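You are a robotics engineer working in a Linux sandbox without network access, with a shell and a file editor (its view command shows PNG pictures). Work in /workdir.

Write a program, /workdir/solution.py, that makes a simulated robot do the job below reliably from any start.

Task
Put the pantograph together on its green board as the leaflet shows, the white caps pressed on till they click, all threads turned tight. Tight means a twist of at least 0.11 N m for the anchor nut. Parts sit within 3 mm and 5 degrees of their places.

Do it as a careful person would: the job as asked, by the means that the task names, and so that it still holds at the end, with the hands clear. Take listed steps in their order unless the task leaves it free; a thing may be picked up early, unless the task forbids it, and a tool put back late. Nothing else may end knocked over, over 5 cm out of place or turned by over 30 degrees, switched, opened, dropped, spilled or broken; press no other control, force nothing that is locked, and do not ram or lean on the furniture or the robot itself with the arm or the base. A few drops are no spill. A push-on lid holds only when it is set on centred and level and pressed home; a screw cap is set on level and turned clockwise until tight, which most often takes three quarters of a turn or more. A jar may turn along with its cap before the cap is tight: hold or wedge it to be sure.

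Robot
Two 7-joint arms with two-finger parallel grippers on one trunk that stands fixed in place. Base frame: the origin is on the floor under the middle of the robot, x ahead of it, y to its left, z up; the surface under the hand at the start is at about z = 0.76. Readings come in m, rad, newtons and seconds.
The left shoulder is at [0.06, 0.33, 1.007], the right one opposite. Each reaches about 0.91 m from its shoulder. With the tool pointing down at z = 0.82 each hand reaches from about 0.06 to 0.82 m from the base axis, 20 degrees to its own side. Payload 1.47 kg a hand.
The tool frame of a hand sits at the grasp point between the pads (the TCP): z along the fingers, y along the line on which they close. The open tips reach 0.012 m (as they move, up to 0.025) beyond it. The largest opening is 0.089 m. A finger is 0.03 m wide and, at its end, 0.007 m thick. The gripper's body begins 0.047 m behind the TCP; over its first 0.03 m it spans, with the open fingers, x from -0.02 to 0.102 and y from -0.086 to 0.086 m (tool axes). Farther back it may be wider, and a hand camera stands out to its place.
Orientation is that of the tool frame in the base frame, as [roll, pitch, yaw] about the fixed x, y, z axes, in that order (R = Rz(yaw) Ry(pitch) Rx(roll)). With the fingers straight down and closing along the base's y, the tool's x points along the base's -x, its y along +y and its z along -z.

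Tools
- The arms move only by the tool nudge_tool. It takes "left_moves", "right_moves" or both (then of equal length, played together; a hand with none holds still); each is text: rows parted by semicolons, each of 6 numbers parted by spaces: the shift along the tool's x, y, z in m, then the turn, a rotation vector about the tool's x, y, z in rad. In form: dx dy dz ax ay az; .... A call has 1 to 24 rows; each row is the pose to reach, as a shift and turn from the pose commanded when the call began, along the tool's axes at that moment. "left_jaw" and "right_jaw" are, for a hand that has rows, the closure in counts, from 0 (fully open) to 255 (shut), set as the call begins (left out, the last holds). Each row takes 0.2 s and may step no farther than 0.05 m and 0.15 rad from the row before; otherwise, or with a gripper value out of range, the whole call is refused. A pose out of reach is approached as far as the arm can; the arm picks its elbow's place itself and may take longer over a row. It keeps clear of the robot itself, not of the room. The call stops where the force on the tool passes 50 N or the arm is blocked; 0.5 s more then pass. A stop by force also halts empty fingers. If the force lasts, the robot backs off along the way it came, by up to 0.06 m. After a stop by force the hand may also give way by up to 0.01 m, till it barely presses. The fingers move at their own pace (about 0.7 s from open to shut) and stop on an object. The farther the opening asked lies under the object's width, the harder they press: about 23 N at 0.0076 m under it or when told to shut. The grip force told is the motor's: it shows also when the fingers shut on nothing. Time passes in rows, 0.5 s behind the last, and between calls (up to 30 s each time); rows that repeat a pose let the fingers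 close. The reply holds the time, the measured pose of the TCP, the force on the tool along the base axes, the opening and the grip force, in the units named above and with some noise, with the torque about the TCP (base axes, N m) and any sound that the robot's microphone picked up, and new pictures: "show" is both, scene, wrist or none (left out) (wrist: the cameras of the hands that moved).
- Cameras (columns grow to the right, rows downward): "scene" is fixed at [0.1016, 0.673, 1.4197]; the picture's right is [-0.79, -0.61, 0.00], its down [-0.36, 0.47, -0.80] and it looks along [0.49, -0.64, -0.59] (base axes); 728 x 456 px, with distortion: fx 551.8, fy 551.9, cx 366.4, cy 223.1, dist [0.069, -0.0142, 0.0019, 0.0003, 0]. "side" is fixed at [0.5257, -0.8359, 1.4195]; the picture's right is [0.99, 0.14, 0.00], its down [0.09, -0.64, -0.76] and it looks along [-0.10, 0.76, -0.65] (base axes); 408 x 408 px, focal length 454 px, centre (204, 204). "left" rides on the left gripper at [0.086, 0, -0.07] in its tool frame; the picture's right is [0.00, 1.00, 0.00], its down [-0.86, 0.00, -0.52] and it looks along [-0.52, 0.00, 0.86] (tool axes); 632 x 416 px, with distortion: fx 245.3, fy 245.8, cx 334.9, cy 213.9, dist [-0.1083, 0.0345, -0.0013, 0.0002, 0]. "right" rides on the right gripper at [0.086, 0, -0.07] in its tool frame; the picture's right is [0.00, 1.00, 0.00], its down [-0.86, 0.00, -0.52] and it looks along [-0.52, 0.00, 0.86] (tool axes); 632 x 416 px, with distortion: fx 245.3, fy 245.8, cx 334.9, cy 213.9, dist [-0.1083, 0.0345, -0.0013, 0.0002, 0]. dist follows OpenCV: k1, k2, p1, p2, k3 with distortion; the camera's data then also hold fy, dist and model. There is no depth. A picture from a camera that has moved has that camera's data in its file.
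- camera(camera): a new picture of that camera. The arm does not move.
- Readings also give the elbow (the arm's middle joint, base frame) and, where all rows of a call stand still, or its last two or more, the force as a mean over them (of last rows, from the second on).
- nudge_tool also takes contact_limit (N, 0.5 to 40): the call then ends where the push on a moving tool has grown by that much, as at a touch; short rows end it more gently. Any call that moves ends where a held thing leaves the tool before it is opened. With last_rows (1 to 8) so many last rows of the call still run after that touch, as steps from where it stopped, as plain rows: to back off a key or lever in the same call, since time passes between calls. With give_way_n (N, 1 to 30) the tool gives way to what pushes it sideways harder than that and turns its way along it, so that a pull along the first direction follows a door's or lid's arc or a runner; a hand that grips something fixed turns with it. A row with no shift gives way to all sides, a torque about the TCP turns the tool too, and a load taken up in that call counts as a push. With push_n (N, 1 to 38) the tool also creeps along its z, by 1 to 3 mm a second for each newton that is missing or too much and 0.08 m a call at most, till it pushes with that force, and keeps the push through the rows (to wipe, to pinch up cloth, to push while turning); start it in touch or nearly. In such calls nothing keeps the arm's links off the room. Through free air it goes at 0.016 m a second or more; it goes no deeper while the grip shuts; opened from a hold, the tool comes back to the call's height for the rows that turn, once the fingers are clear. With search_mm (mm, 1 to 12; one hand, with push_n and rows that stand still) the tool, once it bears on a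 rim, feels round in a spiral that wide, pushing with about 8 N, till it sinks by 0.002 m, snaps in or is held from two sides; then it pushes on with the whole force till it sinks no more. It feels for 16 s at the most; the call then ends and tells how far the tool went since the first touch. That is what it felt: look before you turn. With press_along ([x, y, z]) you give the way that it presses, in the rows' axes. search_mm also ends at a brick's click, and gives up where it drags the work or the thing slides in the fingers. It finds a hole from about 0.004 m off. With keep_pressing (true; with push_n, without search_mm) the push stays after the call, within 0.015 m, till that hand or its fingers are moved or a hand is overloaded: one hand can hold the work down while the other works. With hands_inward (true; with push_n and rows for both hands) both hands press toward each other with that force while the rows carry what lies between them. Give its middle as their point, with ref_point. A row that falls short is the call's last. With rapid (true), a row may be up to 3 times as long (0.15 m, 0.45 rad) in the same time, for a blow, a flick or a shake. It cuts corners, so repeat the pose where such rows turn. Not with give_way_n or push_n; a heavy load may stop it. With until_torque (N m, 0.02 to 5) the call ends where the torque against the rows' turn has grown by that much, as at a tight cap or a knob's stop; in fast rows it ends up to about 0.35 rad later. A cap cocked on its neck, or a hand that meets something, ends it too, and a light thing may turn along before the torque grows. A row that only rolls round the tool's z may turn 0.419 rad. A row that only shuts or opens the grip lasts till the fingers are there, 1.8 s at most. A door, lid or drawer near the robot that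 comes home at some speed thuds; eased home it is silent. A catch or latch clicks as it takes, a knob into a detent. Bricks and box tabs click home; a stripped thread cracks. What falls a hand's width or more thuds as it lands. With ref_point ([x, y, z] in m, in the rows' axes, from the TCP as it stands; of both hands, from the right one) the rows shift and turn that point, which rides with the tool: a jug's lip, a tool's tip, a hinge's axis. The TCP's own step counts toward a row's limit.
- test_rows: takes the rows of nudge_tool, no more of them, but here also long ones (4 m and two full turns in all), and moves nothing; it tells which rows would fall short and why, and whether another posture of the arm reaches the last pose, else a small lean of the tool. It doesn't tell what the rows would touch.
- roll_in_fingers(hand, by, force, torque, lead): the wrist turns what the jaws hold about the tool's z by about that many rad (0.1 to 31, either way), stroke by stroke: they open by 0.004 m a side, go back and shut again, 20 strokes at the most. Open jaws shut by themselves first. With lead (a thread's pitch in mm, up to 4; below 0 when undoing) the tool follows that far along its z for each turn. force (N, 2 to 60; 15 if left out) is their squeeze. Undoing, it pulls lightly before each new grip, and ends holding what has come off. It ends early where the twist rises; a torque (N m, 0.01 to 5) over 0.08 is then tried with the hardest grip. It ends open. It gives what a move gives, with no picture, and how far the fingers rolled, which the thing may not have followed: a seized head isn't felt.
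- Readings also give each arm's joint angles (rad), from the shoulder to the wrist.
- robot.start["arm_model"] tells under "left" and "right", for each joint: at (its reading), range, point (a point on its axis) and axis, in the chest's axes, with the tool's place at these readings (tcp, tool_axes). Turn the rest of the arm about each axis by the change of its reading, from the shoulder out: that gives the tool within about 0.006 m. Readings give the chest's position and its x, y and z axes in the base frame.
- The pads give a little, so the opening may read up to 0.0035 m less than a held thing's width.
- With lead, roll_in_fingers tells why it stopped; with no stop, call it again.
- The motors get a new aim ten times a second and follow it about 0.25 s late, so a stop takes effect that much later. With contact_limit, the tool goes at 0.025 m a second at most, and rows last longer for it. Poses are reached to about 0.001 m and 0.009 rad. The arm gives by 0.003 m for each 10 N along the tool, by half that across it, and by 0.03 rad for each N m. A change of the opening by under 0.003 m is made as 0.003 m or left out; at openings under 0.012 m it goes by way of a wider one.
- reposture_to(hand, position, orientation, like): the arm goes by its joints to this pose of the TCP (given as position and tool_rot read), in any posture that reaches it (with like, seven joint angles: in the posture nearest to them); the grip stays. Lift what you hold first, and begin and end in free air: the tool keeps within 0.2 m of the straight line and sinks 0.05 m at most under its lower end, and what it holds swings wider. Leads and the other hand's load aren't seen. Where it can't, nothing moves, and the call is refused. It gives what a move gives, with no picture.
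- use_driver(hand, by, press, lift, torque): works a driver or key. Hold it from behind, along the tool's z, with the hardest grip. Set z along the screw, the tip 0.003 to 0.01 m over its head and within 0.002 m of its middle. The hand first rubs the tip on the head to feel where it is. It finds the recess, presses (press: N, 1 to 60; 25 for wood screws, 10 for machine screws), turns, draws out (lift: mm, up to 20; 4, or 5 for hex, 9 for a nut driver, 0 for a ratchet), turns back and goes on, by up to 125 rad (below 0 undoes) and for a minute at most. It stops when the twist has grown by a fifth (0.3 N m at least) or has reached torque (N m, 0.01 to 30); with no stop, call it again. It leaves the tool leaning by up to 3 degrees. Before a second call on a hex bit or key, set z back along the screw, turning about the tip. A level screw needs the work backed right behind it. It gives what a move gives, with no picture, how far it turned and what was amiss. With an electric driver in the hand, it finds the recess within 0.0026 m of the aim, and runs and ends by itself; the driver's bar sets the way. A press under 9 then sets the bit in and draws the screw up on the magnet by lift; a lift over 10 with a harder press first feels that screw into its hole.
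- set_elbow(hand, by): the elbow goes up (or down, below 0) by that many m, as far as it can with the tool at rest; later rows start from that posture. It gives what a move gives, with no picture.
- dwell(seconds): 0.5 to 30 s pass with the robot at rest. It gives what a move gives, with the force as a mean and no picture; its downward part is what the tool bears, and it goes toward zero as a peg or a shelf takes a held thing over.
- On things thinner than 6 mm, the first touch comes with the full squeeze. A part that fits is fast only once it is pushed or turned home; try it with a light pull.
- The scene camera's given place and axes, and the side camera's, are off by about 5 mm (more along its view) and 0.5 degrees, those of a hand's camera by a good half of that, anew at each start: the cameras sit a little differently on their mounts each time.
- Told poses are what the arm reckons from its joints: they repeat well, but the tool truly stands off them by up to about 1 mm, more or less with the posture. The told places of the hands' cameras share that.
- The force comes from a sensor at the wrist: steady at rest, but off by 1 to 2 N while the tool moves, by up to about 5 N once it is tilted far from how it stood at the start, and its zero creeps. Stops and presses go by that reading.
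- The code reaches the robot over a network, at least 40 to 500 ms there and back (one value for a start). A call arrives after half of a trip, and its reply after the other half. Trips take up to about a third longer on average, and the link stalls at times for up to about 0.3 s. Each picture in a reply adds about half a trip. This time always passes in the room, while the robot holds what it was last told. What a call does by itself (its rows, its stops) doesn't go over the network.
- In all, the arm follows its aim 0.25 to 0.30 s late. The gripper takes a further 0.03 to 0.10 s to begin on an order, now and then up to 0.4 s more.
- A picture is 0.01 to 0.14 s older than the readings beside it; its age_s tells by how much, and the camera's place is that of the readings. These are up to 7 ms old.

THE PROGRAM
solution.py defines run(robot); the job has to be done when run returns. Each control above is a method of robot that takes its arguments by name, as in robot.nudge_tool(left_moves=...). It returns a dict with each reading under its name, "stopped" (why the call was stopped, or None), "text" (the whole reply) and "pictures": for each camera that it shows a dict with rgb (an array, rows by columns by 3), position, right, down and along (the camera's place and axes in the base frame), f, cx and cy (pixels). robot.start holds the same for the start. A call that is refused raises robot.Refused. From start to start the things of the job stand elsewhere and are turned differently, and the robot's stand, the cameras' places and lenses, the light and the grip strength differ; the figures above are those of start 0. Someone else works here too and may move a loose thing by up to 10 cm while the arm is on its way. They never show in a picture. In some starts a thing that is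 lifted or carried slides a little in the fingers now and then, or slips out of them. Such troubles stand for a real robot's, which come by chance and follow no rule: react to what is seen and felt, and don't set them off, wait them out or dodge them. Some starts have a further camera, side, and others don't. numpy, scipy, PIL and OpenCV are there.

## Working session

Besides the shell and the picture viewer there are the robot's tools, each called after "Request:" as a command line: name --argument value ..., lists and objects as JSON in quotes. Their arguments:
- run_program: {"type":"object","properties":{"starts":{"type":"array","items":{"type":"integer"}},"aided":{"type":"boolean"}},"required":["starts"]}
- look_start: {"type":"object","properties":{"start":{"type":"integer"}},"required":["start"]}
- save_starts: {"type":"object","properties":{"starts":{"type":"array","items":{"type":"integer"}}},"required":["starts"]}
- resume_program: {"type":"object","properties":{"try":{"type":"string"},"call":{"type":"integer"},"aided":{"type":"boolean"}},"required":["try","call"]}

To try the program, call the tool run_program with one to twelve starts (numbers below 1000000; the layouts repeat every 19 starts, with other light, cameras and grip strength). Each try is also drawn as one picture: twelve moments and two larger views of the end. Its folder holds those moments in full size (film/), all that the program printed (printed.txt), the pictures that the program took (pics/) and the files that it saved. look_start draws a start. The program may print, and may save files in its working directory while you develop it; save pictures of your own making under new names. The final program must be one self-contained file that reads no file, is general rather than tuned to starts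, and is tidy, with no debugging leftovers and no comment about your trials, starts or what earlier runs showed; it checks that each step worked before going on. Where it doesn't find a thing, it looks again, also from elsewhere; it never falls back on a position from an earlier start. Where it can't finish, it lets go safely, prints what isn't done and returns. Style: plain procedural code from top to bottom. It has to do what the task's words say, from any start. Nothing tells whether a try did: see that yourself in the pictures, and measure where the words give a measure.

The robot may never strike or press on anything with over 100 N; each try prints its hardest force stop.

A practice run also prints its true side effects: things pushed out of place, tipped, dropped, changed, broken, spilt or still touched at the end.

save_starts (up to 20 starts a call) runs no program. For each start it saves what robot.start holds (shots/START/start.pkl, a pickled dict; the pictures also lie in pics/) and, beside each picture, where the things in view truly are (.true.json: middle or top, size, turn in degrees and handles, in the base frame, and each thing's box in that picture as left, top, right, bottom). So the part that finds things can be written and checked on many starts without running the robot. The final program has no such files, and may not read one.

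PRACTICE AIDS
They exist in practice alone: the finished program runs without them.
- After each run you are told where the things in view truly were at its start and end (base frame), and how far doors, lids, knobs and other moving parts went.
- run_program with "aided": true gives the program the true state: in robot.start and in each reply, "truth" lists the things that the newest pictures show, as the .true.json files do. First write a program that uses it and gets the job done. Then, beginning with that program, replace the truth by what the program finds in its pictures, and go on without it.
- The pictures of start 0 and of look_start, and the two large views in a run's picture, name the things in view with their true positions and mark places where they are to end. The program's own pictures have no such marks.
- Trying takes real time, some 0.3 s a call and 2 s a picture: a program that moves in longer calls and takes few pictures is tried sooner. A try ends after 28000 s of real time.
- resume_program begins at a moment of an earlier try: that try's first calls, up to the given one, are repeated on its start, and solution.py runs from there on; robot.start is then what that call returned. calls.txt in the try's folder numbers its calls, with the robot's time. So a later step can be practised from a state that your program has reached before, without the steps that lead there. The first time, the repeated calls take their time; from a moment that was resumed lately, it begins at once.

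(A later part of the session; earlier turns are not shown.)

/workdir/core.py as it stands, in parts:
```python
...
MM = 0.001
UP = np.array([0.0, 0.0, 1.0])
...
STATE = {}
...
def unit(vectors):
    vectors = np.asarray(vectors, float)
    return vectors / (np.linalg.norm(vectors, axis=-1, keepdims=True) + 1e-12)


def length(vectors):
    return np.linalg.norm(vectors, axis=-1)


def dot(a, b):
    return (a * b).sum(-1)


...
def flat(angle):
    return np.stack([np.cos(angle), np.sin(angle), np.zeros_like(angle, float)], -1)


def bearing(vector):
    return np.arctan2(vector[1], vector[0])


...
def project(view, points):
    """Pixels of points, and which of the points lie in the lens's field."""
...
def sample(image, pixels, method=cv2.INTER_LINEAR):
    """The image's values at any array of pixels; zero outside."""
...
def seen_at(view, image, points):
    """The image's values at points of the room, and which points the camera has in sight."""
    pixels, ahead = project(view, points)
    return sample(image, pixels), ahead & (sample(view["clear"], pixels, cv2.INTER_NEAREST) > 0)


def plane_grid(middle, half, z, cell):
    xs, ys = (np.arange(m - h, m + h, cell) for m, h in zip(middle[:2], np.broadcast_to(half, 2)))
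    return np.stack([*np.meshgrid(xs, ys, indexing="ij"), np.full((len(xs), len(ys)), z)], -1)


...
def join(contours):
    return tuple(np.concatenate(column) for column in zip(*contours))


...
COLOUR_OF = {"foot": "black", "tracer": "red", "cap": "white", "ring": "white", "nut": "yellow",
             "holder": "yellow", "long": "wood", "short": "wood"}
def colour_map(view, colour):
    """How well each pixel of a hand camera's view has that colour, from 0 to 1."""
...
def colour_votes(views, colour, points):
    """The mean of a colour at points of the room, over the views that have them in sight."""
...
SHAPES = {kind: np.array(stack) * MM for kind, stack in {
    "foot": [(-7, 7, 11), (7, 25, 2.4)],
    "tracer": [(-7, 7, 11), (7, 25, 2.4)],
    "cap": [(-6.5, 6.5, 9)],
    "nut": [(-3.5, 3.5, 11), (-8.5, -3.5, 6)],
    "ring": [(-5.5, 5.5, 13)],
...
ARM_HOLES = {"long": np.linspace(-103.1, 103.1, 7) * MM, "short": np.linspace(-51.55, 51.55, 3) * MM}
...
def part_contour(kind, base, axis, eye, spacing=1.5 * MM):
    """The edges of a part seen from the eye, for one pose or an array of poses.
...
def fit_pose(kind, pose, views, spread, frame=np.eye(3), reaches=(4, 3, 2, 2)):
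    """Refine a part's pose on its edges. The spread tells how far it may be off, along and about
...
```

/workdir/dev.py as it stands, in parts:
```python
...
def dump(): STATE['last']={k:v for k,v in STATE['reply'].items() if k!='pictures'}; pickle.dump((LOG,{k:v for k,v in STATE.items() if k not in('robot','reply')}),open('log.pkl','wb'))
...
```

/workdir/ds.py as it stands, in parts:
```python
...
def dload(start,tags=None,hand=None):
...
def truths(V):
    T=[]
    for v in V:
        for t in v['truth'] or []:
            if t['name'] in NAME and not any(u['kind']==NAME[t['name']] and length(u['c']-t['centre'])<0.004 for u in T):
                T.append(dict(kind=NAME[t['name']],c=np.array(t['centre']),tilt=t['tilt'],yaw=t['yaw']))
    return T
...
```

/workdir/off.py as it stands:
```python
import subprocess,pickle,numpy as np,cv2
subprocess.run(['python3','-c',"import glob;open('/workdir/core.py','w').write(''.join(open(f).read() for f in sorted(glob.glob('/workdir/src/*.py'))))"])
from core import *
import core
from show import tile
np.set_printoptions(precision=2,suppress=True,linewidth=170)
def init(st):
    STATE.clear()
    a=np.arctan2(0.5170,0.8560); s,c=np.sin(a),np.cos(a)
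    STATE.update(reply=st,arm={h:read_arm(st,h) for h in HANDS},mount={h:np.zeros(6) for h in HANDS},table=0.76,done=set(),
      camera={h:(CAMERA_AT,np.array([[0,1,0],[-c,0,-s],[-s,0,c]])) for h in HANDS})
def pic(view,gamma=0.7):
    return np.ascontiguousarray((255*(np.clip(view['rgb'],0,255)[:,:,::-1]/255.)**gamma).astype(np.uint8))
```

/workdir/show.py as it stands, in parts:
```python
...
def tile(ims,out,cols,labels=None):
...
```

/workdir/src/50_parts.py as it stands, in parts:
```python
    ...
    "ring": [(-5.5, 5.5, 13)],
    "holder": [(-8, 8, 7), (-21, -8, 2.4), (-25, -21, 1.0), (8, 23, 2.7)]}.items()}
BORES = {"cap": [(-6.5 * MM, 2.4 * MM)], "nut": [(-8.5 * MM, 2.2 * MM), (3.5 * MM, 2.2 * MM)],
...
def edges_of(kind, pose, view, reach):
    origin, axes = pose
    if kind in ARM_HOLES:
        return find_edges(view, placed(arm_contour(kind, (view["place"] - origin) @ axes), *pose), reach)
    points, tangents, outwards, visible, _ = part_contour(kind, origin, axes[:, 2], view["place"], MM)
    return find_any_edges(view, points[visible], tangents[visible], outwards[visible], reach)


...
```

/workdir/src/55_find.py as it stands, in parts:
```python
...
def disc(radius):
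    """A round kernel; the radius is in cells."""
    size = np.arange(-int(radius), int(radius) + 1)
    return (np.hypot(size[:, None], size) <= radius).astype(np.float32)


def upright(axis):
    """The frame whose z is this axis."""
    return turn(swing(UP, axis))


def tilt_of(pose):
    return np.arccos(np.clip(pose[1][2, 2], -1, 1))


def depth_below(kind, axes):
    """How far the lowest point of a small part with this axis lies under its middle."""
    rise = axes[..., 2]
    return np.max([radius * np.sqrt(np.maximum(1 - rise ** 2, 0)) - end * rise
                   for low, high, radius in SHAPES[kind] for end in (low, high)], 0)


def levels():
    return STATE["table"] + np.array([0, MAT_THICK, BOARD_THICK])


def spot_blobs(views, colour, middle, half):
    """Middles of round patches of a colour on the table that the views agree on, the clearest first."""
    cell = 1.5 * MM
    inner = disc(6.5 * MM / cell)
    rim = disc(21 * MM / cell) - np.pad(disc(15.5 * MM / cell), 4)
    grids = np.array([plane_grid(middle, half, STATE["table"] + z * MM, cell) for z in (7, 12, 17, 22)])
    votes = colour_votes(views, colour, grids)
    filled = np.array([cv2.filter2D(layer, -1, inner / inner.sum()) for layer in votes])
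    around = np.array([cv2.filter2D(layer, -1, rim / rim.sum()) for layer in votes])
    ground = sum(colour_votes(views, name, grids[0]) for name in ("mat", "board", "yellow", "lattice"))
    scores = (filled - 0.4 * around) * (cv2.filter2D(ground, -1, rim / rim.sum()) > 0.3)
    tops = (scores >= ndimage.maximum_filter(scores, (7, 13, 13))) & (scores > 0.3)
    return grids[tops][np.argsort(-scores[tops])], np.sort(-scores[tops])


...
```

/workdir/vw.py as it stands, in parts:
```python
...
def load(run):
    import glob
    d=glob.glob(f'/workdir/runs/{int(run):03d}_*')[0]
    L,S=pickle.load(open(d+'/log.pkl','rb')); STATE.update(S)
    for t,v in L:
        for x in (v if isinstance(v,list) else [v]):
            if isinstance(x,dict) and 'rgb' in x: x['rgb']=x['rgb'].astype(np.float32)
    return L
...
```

View /workdir/v/a.png

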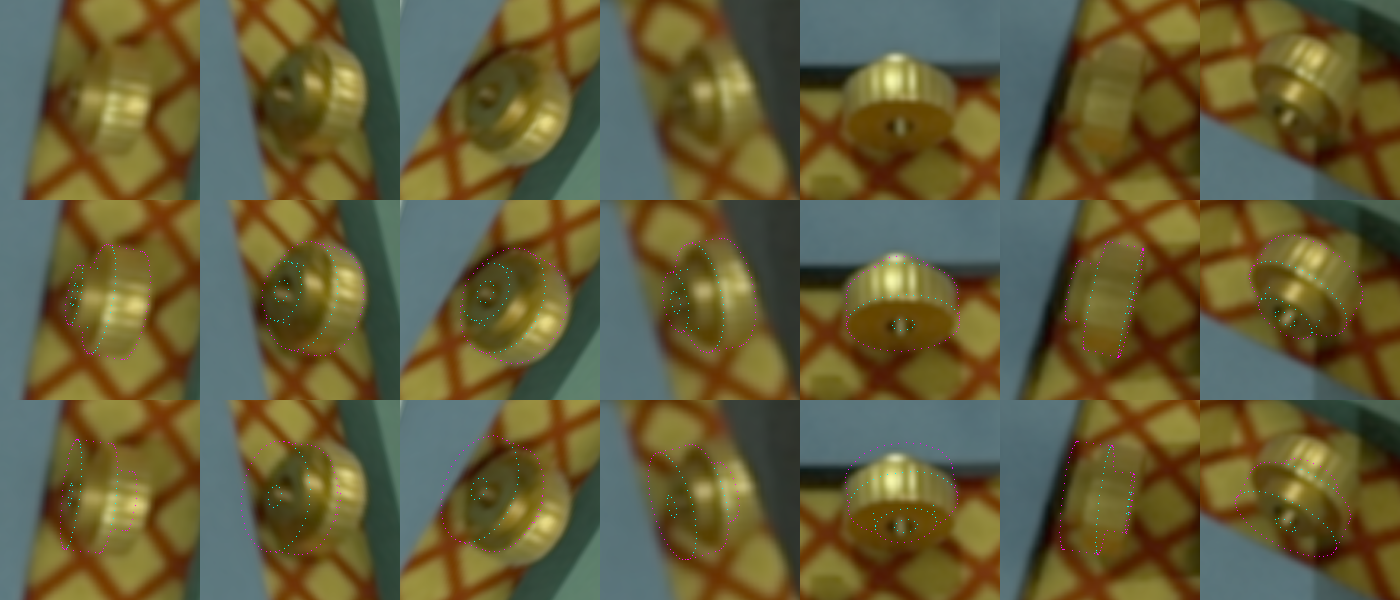

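```bash
cd /workdir && python3 - <<'EOF'
s=open('src/55_find.py').read()
a=s.index('def spot_blobs')
s=s[:a]+'''def body_colour(kind):
    """Black and white both glint and shade, so outlines go by their common grey."""
    return "grey" if COLOUR_OF[kind] in ("black", "white") else COLOUR_OF[kind]


def spot_blobs(views, colour, middle, half):
    """Middles of round patches of a colour on the table that the views agree on, the clearest first."""
    cell = 1.5 * MM
    inner = disc(6.5 * MM / cell)
    rim = disc(21 * MM / cell) - np.pad(disc(15.5 * MM / cell), 4)
    grids = np.array([plane_grid(middle, half, STATE["table"] + z * MM, cell) for z in (7, 12, 17, 22)])
    votes = colour_votes(views, colour, grids)
    filled, around = (np.array([cv2.filter2D(layer, -1, kernel / kernel.sum()) for layer in votes])
                      for kernel in (inner, rim))
    ground = sum(colour_votes(views, name, grids[0]) for name in ("mat", "board", "yellow", "lattice"))
    scores = (filled - 0.7 * around) * (filled > 0.55) * (cv2.filter2D(ground, -1, rim / rim.sum()) > 0.4)
    tops = (scores >= ndimage.maximum_filter(scores, (7, 13, 13))) & (scores > (0.42 if colour == "yellow" else 0.55))
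    blobs = []
    for point in grids[tops][np.argsort(-scores[tops])]:
        if all(length((point - other)[:2]) > 14 * MM for other in blobs):
            blobs.append(point)
    return blobs


def edge_maps(view):
    """For eight directions, how strong an edge that runs that way is near each pixel, from 0 to 1."""
    if "edges" not in view:
        gx, gy = (cv2.Sobel(view["rgb"], -1, k, 1 - k, scale=0.125) for k in (1, 0))
        xx, xy, yy = dot(gx, gx), dot(gx, gy), dot(gy, gy)
        size = np.sqrt(xx + yy)
        across = [(xx * s * s - 2 * xy * s * c + yy * c * c) / (size ** 2 + 1e-3) for c, s, _ in flat(np.arange(8) * np.pi / 8)]
        view["edges"] = np.array([cv2.GaussianBlur(share ** 2 * size / (size + 5), (0, 0), 0.8) for share in across], np.float32)
    return view["edges"]


def inner_points(kind):
    """Points inside a small part with the colour that each shows and its weight."""
    low, high, radius = SHAPES[kind][0]
    rim = flat(np.arange(8) * np.pi / 4) * (radius - 2 * MM)
    pieces = [(np.r_[rim + UP * (low + 2 * MM), rim + UP * (high - 2 * MM)], body_colour(kind), 0.5)]
    return pieces + [(UP * np.linspace(start + 2 * MM, end - 2 * MM, 4)[:, None], "grey", 0.2)
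                     for start, end, thickness in SHAPES[kind] if 2 * MM < thickness < 3 * MM]


def resting_poses(kind, middle, views, count):
    """The likeliest distinct poses of a small part resting on the ground near a middle; the first is upright."""
    index = np.arange(300 * (count > 1)) + 0.5
    rise = 1 - index / 150
    axes = np.r_[[UP], flat(index * 2.39996) * np.sqrt(1 - rise ** 2)[:, None] + UP * rise[:, None]]
    frames = np.array([upright(axis) for axis in axes])
    origins = middle * [1, 1, 0] + UP * (levels()[1] + depth_below(kind, axes))[:, None]
    shifts = np.array([plane_grid([0, 0], 7.5 * MM, z - levels()[1], 1.5 * MM) for z in levels()]).reshape(-1, 3)
    scores = np.zeros((len(axes), len(shifts)))
    for view in views:
        height, width = view["clear"].shape
        steps = project(view, origins[0] + shifts)[0] - project(view, origins[0])[0]
        steps = steps.round().astype(int) @ [1, width]

        def gather(maps, points, layers, weights):
            pixels = project(view, points)[0].round().astype(int)
            weights = weights * seen_at(view, view["clear"], points)[1] / weights.sum(1, keepdims=True)
            cells = (layers * height * width + pixels @ [1, width])[..., None] + steps
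            return np.einsum("aps,ap->as", maps.take(cells, mode="clip") - 0.35, weights.astype(np.float32))

        points, tangents, _, visible, _ = part_contour(kind, origins, axes, view["place"], 4 * MM)
        run = project(view, points + tangents * MM)[0] - project(view, points)[0]
        scores += gather(edge_maps(view), points, np.round(bearing(run.T).T * 8 / np.pi).astype(int) % 8, visible)
        for points, colour, weight in inner_points(kind):
            points = origins[:, None] + points @ frames.transpose(0, 2, 1)
            scores += weight * gather(colour_map(view, colour), points, 0, np.ones(points.shape[:2]))
    poses = []
    for _ in range(count):
        way = scores.max(1).argmax() if poses else 0
        poses.append((origins[way] + shifts[scores[way].argmax()], frames[way]))
        scores[axes @ axes[way] > 0.97] = -np.inf
    return poses


def settle(kind, middle, views, count=8):
    """The pose of a small part of this kind near this middle, and how well it explains the views."""
    views = [view for view in views if seen_at(view, view["clear"], middle[None])[1][0]]
    fits = []
    for pose in resting_poses(kind, middle, views, count):
        pose, edges = fit_pose(kind, pose, views, [3 * MM] * 3 + [0.2] * 3, reaches=(3, 3, 2, 2))
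        gap = np.abs(pose[0][2] - depth_below(kind, pose[1][:, 2]) - levels()).min()
        fits.append((edges, gap * 1000, pose))
    return fits
'''
open('src/55_find.py','w').write(s)
EOF
cat > t.py <<'EOF'
from ds import *
OFF={'foot':9,'tracer':9,'nut':-2.5,'holder':-1,'cap':0,'ring':0}
for s in eval(sys.argv[1]):
    A,L=dload(s,['survey','near'],'right'); V=[v for v in A if v['tag']=='survey']; T=[t for t in truths(V) if t['kind'] not in ARM_HOLES]
    t0=time.time(); ne=[]
    for colour in ('grey','red','yellow'):
        B=spot_blobs(V,colour,STATE['home']+[0,-0.32,0],[0.24,0.2]); ne.append(len(B))
        for b in B:
            t=min(T,key=lambda t:length((t['c']-b)[:2])); d=length((t['c']-b)[:2])
            if d>0.014 or 'hit' in t or body_colour(t['kind'])!=colour: continue
            t['hit']=1
            if t['tilt']>3:
              N=[v for v in A if v['tag']!='survey' and length(np.array(v['tag'][2])-t['c'])<0.005]
              o=''
              for W in (V,V+N):
                F=settle(t['kind'],b,W); F.sort(key=lambda f:-f[0])
                F=[F[0]]+[f for f in F if abs(f[2][1][:,2]@F[0][2][1][:,2])<0.97][:1]
                o+='  ||  '+' | '.join('%.2f g%.1f t%3.0f e%.1f'%(f[0],f[1],np.degrees(tilt_of(f[2])),1000*length(f[2][0]+f[2][1][:,2]*OFF[t['kind']]*MM-t['c'])) for f in F)
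              print(s,'%6s %3d'%(t['kind'],t['tilt']),o)
    print('B',s,ne,'missed',[(t['kind'],t['c']) for t in T if 'hit' not in t],round(time.time()-t0,1))
EOF
python3 t.py "range(38,57)" > out.txt; grep -v "^B" out.txt; grep "^B" out.txt | tr '\n' ' '
```

```text
38    cap  25   ||  0.81 g1.4 t 24 e1.5 | 0.62 g0.1 t 11 e2.9  ||  0.75 g1.7 t 25 e1.5 | 0.60 g0.5 t 14 e1.7
38   foot  21   ||  0.63 g0.2 t 22 e1.4 | 0.46 g0.8 t 18 e1.8  ||  0.58 g0.1 t 22 e1.5 | 0.40 g0.3 t 25 e2.2
38 holder  90   ||  0.59 g0.1 t 93 e1.7 | 0.52 g0.5 t102 e3.0  ||  0.56 g0.5 t 92 e1.3 | 0.42 g2.6 t115 e4.1
38    nut  90   ||  0.61 g0.7 t 93 e5.3 | 0.53 g1.1 t 28 e3.3  ||  0.53 g0.2 t 91 e5.2 | 0.43 g2.9 t 12 e4.0
39    cap  34   ||  0.86 g0.4 t 36 e1.0 | 0.74 g0.1 t 21 e0.8  ||  0.84 g0.6 t 35 e1.3 | 0.65 g0.6 t 12 e2.4
39 holder 111   ||  0.78 g0.5 t111 e1.2 | 0.53 g2.3 t 97 e1.1  ||  0.75 g0.3 t111 e0.7 | 0.47 g0.4 t103 e4.0
40 holder  90   ||  0.71 g0.3 t 90 e0.7 | 0.59 g0.1 t 75 e2.1  ||  0.68 g0.1 t 90 e0.6 | 0.48 g0.2 t 71 e2.2
41   foot  26   ||  0.74 g0.2 t 22 e1.3 | 0.55 g3.1 t 22 e7.3  ||  0.74 g0.0 t 24 e1.2 | 0.46 g1.3 t 24 e7.9
41 holder  90   ||  0.66 g0.3 t 89 e1.5 | 0.57 g0.7 t105 e1.9  ||  0.66 g0.1 t 91 e0.9 | 0.49 g1.7 t105 e1.5
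41    nut  45   ||  0.73 g0.5 t 45 e1.6 | 0.56 g0.7 t 27 e0.8  ||  0.67 g0.0 t 45 e0.9 | 0.53 g0.7 t 15 e1.7
42   foot  23   ||  0.75 g0.8 t 20 e2.1 | 0.52 g3.4 t142 e7.5  ||  0.72 g0.0 t 22 e1.6 | 0.44 g1.2 t  2 e4.2
42 holder  90   ||  0.66 g1.4 t 95 e3.0 | 0.53 g0.4 t119 e1.6  ||  0.66 g0.3 t 91 e1.8 | 0.48 g1.8 t117 e2.6
43   foot  90   ||  0.67 g0.4 t 98 e1.5 | 0.57 g0.2 t 15 e13.9  ||  0.63 g0.7 t 97 e1.6 | 0.49 g1.3 t 15 e14.8
43 holder  90   ||  0.66 g0.3 t 92 e0.9 | 0.54 g0.9 t 72 e1.2  ||  0.64 g0.2 t 91 e0.8 | 0.35 g0.3 t108 e3.5
44 holder  90   ||  0.62 g0.6 t 91 e0.8 | 0.47 g0.1 t 75 e2.0  ||  0.61 g0.2 t 90 e0.7 | 0.47 g0.1 t106 e3.6
45    cap  25   ||  0.85 g0.6 t 26 e1.4 | 0.65 g3.1 t 12 e4.9  ||  0.84 g0.4 t 27 e1.4 | 0.63 g0.3 t  8 e1.2
45 tracer  21   ||  0.67 g0.1 t 21 e1.1 | 0.42 g0.6 t 95 e13.9  ||  0.66 g0.0 t 20 e1.1 | 0.39 g0.9 t  2 e5.6
45 holder  90   ||  0.61 g0.0 t 93 e1.3 | 0.50 g0.8 t107 e2.3  ||  0.61 g0.2 t 92 e1.3 | 0.47 g2.1 t109 e1.6
46   foot  21   ||  0.77 g0.4 t 19 e0.7 | 0.51 g2.0 t 19 e2.3  ||  0.69 g0.2 t 20 e1.2 | 0.46 g0.6 t 36 e1.7
46 holder  90   ||  0.62 g0.5 t 91 e0.8 | 0.53 g2.5 t110 e2.4  ||  0.59 g0.1 t 92 e1.0 | 0.49 g0.4 t 72 e1.6
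47    cap  90   ||  0.76 g0.2 t 93 e0.5 | 0.56 g2.4 t 27 e2.0  ||  0.77 g0.2 t 92 e0.5 | 0.55 g1.0 t 21 e1.2
47   ring  16   ||  0.71 g0.7 t 13 e0.2 | 0.53 g2.0 t161 e4.8  ||  0.70 g0.6 t166 e0.3 | 0.39 g0.3 t145 e2.9
47   foot  29   ||  0.74 g0.4 t 25 e0.5 | 0.51 g0.5 t 29 e7.0  ||  0.70 g0.3 t 27 e0.5 | 0.42 g1.1 t 37 e8.8
47 holder  90   ||  0.68 g0.3 t 89 e0.6 | 0.55 g0.1 t 75 e1.6  ||  0.65 g0.4 t 89 e0.7 | 0.48 g0.0 t 73 e2.1
48    cap  90   ||  0.92 g0.4 t 92 e0.3 | 0.76 g2.0 t 17 e2.5  ||  0.87 g0.1 t 92 e0.4 | 0.59 g2.2 t 13 e1.8
48 tracer  20   ||  0.68 g0.3 t 20 e1.3 | 0.48 g1.7 t 25 e7.3  ||  0.67 g0.4 t 20 e1.0 | 0.46 g2.2 t  6 e4.4
48 holder  90   ||  0.64 g0.2 t 92 e0.6 | 0.46 g1.1 t112 e3.2  ||  0.64 g0.3 t 91 e0.5 | 0.50 g1.3 t107 e1.4
48    nut   8   ||  0.73 g0.3 t 13 e0.5 | 0.65 g2.5 t 21 e2.7  ||  0.74 g0.1 t 10 e0.4
49    cap  30   ||  0.74 g2.0 t 31 e2.2 | 0.69 g0.6 t  2 e3.7  ||  0.63 g0.9 t 30 e1.5 | 0.59 g0.7 t 10 e3.4
49    cap  85   ||  0.80 g2.2 t 98 e1.6 | 0.67 g1.5 t 22 e2.0  ||  0.76 g1.3 t 97 e1.2 | 0.56 g2.9 t 22 e2.9
49   foot  29   ||  0.60 g0.9 t 25 e1.3 | 0.48 g2.2 t119 e11.6  ||  0.58 g0.7 t 27 e1.1 | 0.46 g0.2 t 19 e2.0
49 tracer  18   ||  0.70 g0.9 t 17 e0.8 | 0.65 g5.3 t  5 e6.9  ||  0.67 g1.0 t 18 e1.0 | 0.48 g0.4 t 32 e2.8
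49 holder  90   ||  0.64 g0.7 t 90 e1.6 | 0.53 g2.0 t113 e2.4  ||  0.61 g0.7 t 91 e1.7 | 0.48 g2.2 t 65 e1.3
50 tracer  90   ||  0.61 g0.4 t 86 e1.4 | 0.51 g2.9 t  7 e15.0  ||  0.54 g0.5 t 88 e0.5 | 0.45 g0.6 t103 e2.8
50 holder  90   ||  0.65 g0.4 t 94 e2.5 | 0.55 g0.3 t 62 e6.0  ||  0.66 g0.2 t 90 e0.5 | 0.48 g1.2 t 64 e3.3
51 holder  90   ||  0.64 g0.7 t 89 e1.8 | 0.59 g2.8 t 66 e0.9  ||  0.58 g0.2 t 87 e0.5 | 0.47 g1.0 t103 e3.2
52   ring  15   ||  0.66 g0.2 t 15 e1.0  ||  0.65 g0.3 t165 e0.9
52 tracer  15   ||  0.62 g0.4 t 17 e0.7 | 0.42 g0.2 t  9 e1.5  ||  0.57 g0.2 t 15 e0.9 | 0.42 g0.5 t 29 e2.1
52 holder  90   ||  0.59 g0.2 t 92 e1.1 | 0.45 g0.7 t 69 e1.9  ||  0.61 g0.1 t 91 e1.0 | 0.45 g0.2 t 74 e1.9
53    cap  24   ||  0.85 g0.8 t 25 e1.6 | 0.67 g0.1 t  8 e4.9  ||  0.84 g0.6 t 24 e1.3 | 0.62 g0.5 t 10 e1.6
53   foot  20   ||  0.77 g0.4 t 18 e2.1 | 0.50 g4.5 t130 e10.5  ||  0.69 g0.4 t 19 e1.4 | 0.44 g0.7 t  5 e2.8
53 holder  90   ||  0.67 g0.6 t 90 e1.2 | 0.54 g0.2 t105 e2.8  ||  0.67 g0.2 t 90 e1.1 | 0.49 g1.7 t105 e2.3
54 holder  90   ||  0.62 g0.5 t 87 e2.4 | 0.52 g0.4 t 76 e2.1  ||  0.65 g0.1 t 92 e0.3 | 0.44 g1.2 t 69 e2.3
55 holder  90   ||  0.62 g0.9 t 93 e1.4 | 0.54 g0.3 t 79 e2.2  ||  0.61 g0.3 t 93 e0.9 | 0.45 g0.0 t102 e3.7
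56 holder  90   ||  0.64 g0.5 t 89 e0.4 | 0.56 g1.1 t 74 e2.9  ||  0.64 g0.2 t 90 e0.4 | 0.48 g0.9 t 72 e2.9
B 38 [14, 1, 7] missed [] 8.1 B 39 [13, 1, 7] missed [] 3.5 B 40 [15, 1, 4] missed [] 2.1 B 41 [14, 1, 7] missed [] 5.5 B 42 [12, 1, 3] missed [] 4.6 B 43 [14, 1, 6] missed [] 4.2 B 44 [13, 1, 5] missed [] 3.3 B 45 [12, 1, 5] missed [] 6.7 B 46 [14, 1, 4] missed [] 4.5 B 47 [16, 1, 4] missed [] 7.6 B 48 [13, 1, 5] missed [] 8.3 B 49 [14, 1, 5] missed [] 7.7 B 50 [13, 1, 2] missed [] 5.0 B 51 [14, 1, 4] missed [] 3.6 B 52 [15, 1, 6] missed [] 7.4 B 53 [14, 1, 4] missed [] 7.1 B 54 [12, 1, 4] missed [] 4.6 B 55 [15, 1, 6] missed [] 4.0 B 56 [15, 1, 7] missed [] 4.2 
```

```bash
cd /workdir && cat > t2.py <<'EOF'
from ds import *
import os
ims=[];lab=[];OUT=[]
for s in range(38,57):
    A,L=dload(s,['survey','near'],'right'); V=[v for v in A if v['tag']=='survey']
    t=[t for t in truths(V) if t['kind']=='holder'][0]
    N=[v for v in A if v['tag']!='survey' and length(np.array(v['tag'][2])-t['c'])<0.005]
    F=settle('holder',t['c'],V+N); pose=max(F,key=lambda f:f[0])[2]
    OUT.append((s,pose))
    W=[v for v in V+N if seen_at(v,v['rgb'],t['c'][None])[1][0]]
    for v in W[:1]+W[-3:]:
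        ax=pose[1][:,2]; side=unit(np.cross(ax,v['place']-pose[0]))
        P=pose[0]+np.arange(-30,30,0.16)[None,:,None]*MM*ax+np.arange(-6,6,0.2)[:,None,None]*MM*side
        ims.append(pic({'rgb':sample(v['rgb'],project(v,P)[0],cv2.INTER_CUBIC)})); lab.append('')
    lab[-4]=str(s)
pickle.dump(OUT,open('hold.pkl','wb'))
tile(ims,'v/a.png',4,lab)
EOF
python3 t2.py
```

```text
(no output)
```

View /workdir/v/a.png

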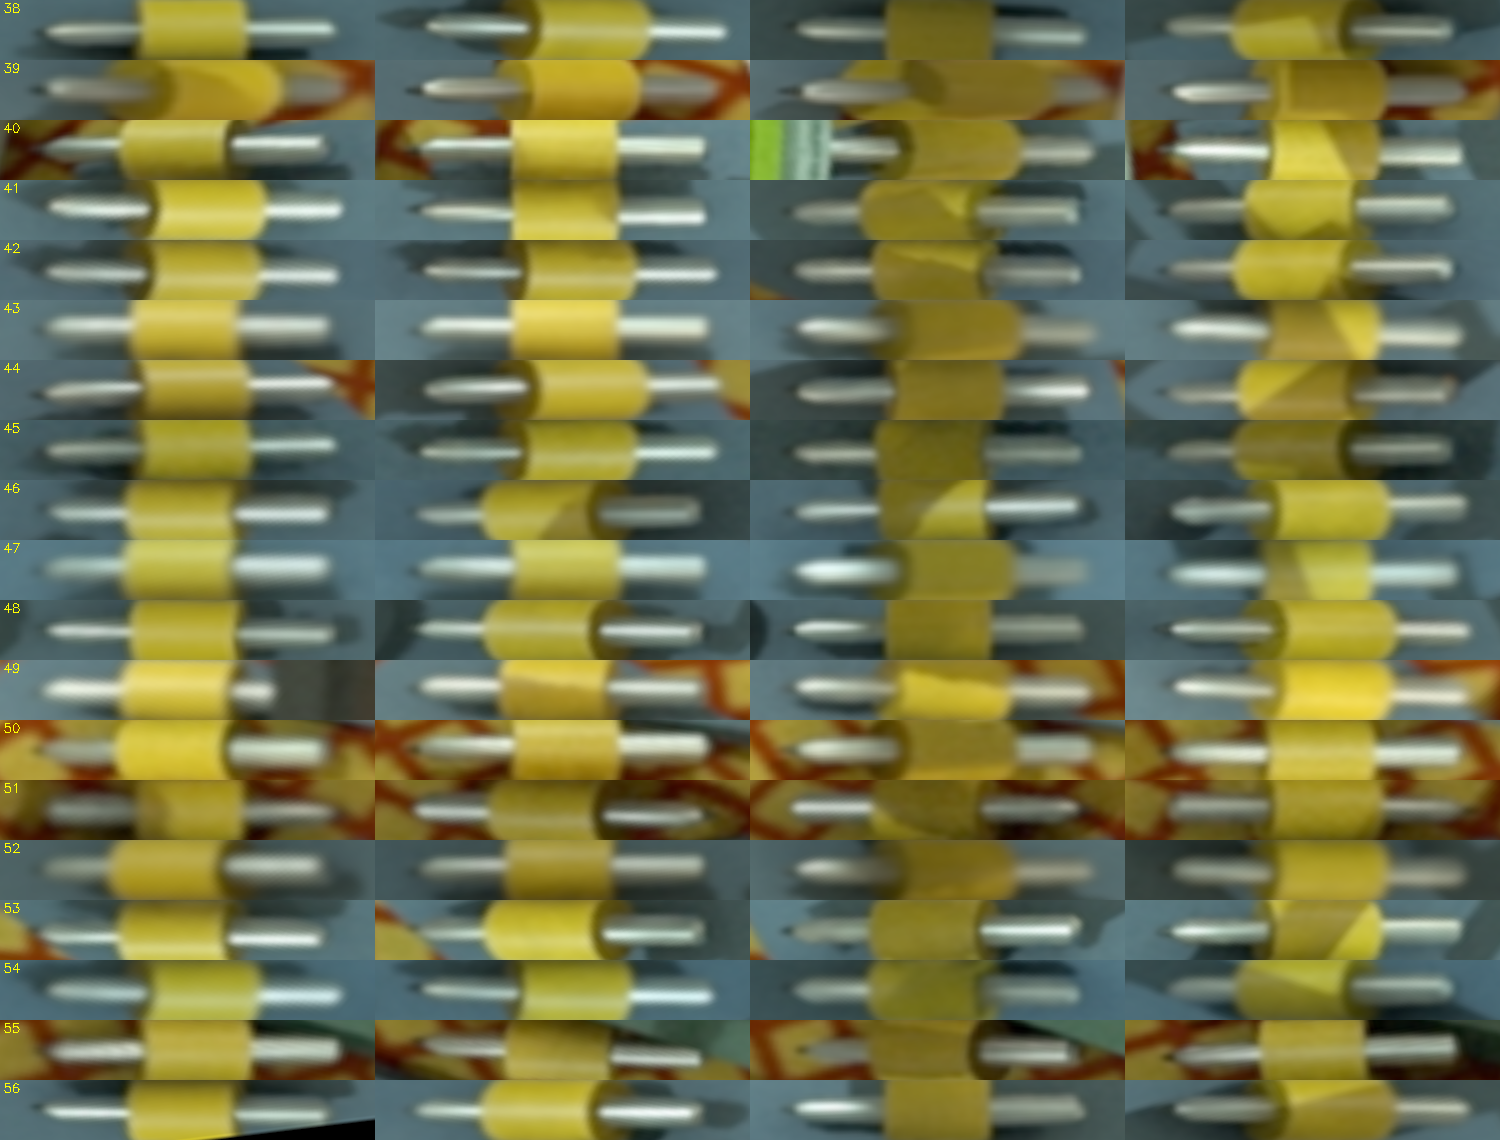

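```bash
cd /workdir && python3 - <<'EOF'
s=open('src/50_parts.py').read()
s=s.replace('[(-8, 8, 7), (-21, -8, 2.4), (-25, -21, 1.0), (8, 23, 2.7)]','[(-8, 8, 7), (-19, -8, 2.4), (-22.5, -19, 1.8), (-25, -22.5, 0.6), (8, 23, 2.8)]')
open('src/50_parts.py','w').write(s)
EOF
cat > t2.py <<'EOF'
from ds import *
FL=np.diag([1.,-1,-1])
def flipm(kind,pose,W):
    a=fit_pose(kind,pose,W,[3*MM]*3+[.2]*3,reaches=(2,2)); b=fit_pose(kind,(pose[0],pose[1]@FL),W,[3*MM]*3+[.2]*3,reaches=(3,2,2))
    r=[]
    for p,q in (a,b):
        P,n,o,sz,tr=join(edges_of(kind,p,v,2) for v in W)
        thin=length(np.cross(P-p[0],p[1][:,2]))<SHAPES[kind][0][2]-MM
        ip=tr/(1+(o/sz)**2)
        r.append('%.2f thin %.2f(%d)'%(q,ip[thin].mean(),thin.sum()))
    return ' vs '.join(r)
for s,pose in pickle.load(open('hold.pkl','rb')):
    A,L=dload(s,['survey','near'],'right'); V=[v for v in A if v['tag']=='survey']
    for t in truths(V):
        if t['tilt']<40: continue
        N=[v for v in A if v['tag']!='survey' and length(np.array(v['tag'][2])-t['c'])<0.005]
        if t['kind']=='holder': p=pose
        else: p=max(settle(t['kind'],t['c'],V+N),key=lambda f:f[0])[2]
        print(s,t['kind'],p[1][:,2],flipm(t['kind'],p,V),' || ',flipm(t['kind'],p,N))
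EOF
python3 t2.py
```

```text
38 holder [ 0.15 -0.99 -0.03] 0.58 thin 0.36(360) vs 0.57 thin 0.38(368)  ||  0.62 thin 0.34(260) vs 0.61 thin 0.32(260)
38 nut [0. 1. 0.] 0.55 thin 0.34(250) vs 0.62 thin 0.47(96)  ||  0.59 thin 0.56(134) vs 0.50 thin 0.23(154)
39 holder [-0.93 -0.08 -0.35] 0.77 thin 0.61(258) vs 0.74 thin 0.56(230)  ||  0.74 thin 0.59(268) vs 0.70 thin 0.51(244)
40 holder [-0.95  0.31 -0.01] 0.69 thin 0.44(268) vs 0.67 thin 0.49(282)  ||  0.65 thin 0.43(272) vs 0.63 thin 0.43(260)
41 holder [ 0.89 -0.46 -0.02] 0.63 thin 0.40(296) vs 0.61 thin 0.34(313)  ||  0.71 thin 0.48(260) vs 0.67 thin 0.45(272)
41 nut [0.   0.71 0.7 ] 0.71 thin 0.70(119) vs 0.63 thin 0.38(127)  ||  0.64 thin 0.67(72) vs 0.49 thin 0.21(186)
42 holder [ 0.56 -0.83 -0.03] 0.65 thin 0.41(266) vs 0.64 thin 0.38(270)  ||  0.67 thin 0.40(270) vs 0.64 thin 0.40(278)
43 foot [1.   0.01 0.05] 0.61 thin 0.40(106) vs 0.50 thin 0.09(156)  ||  0.52 thin 0.42(140) vs 0.45 thin 0.11(109)
43 holder [-0.97  0.25 -0.02] 0.62 thin 0.36(302) vs 0.62 thin 0.42(300)  ||  0.64 thin 0.41(272) vs 0.60 thin 0.36(262)
44 holder [-0.41 -0.91 -0.01] 0.60 thin 0.42(462) vs 0.59 thin 0.39(448)  ||  0.62 thin 0.39(272) vs 0.61 thin 0.36(266)
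45 holder [ 0.44 -0.9  -0.02] 0.59 thin 0.38(458) vs 0.58 thin 0.38(474)  ||  0.65 thin 0.44(268) vs 0.62 thin 0.42(274)
46 holder [ 0.5   0.87 -0.03] 0.61 thin 0.35(311) vs 0.62 thin 0.45(325)  ||  0.60 thin 0.37(270) vs 0.58 thin 0.34(274)
47 holder [-0.99 -0.1   0.01] 0.67 thin 0.44(364) vs 0.64 thin 0.43(368)  ||  0.61 thin 0.40(282) vs 0.64 thin 0.40(256)
47 cap [ 0.1   0.99 -0.03] 0.76 thin nan(0) vs 0.72 thin 0.50(80)  ||  0.80 thin 0.23(16) vs 0.81 thin 0.71(32)
48 holder [-0.34  0.94 -0.02] 0.64 thin 0.43(468) vs 0.61 thin 0.37(448)  ||  0.67 thin 0.41(260) vs 0.62 thin 0.38(260)
48 cap [ 0.98  0.21 -0.04] 0.91 thin nan(0) vs 0.88 thin 0.73(32)  ||  0.84 thin nan(0) vs 0.78 thin 0.49(48)
49 holder [-0.62  0.78 -0.02] 0.63 thin 0.44(206) vs 0.63 thin 0.41(201)  ||  0.61 thin 0.37(278) vs 0.60 thin 0.34(272)
49 cap [ 0.98 -0.18 -0.12] 0.80 thin nan(0) vs 0.72 thin 0.22(48)  ||  0.83 thin 0.94(16) vs 0.81 thin 0.66(32)
50 tracer [ 0.04 -1.    0.06] 0.58 thin 0.57(94) vs 0.47 thin 0.09(156)  ||  0.49 thin 0.36(138) vs 0.46 thin 0.12(116)
50 holder [-0.97 -0.24 -0.  ] 0.68 thin 0.49(253) vs 0.69 thin 0.53(271)  ||  0.63 thin 0.46(278) vs 0.67 thin 0.50(256)
51 holder [ 0.25  0.97 -0.04] 0.62 thin 0.45(311) vs 0.61 thin 0.38(304)  ||  0.55 thin 0.35(268) vs 0.56 thin 0.36(276)
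52 holder [-0.96  0.28 -0.01] 0.59 thin 0.35(414) vs 0.58 thin 0.34(427)  ||  0.62 thin 0.39(272) vs 0.60 thin 0.34(272)
53 holder [ 0.57  0.82 -0.01] 0.66 thin 0.44(372) vs 0.64 thin 0.46(380)  ||  0.73 thin 0.51(268) vs 0.68 thin 0.46(276)
54 holder [ 0.73 -0.69 -0.03] 0.62 thin 0.36(327) vs 0.60 thin 0.35(340)  ||  0.67 thin 0.42(268) vs 0.64 thin 0.39(276)
55 holder [ 0.9   0.42 -0.09] 0.59 thin 0.49(284) vs 0.55 thin 0.46(280)  ||  0.63 thin 0.48(260) vs 0.59 thin 0.46(268)
56 holder [ 0.05  1.   -0.  ] 0.62 thin 0.37(353) vs 0.60 thin 0.36(366)  ||  0.66 thin 0.42(260) vs 0.64 thin 0.37(260)/workdir/t2.py:10: RuntimeWarning: Mean of empty slice.
  r.append('%.2f thin %.2f(%d)'%(q,ip[thin].mean(),thin.sum()))
numpy/_core/_methods.py:144: RuntimeWarning: invalid value encountered in scalar divide
  ret = ret.dtype.type(ret / rcount)
```

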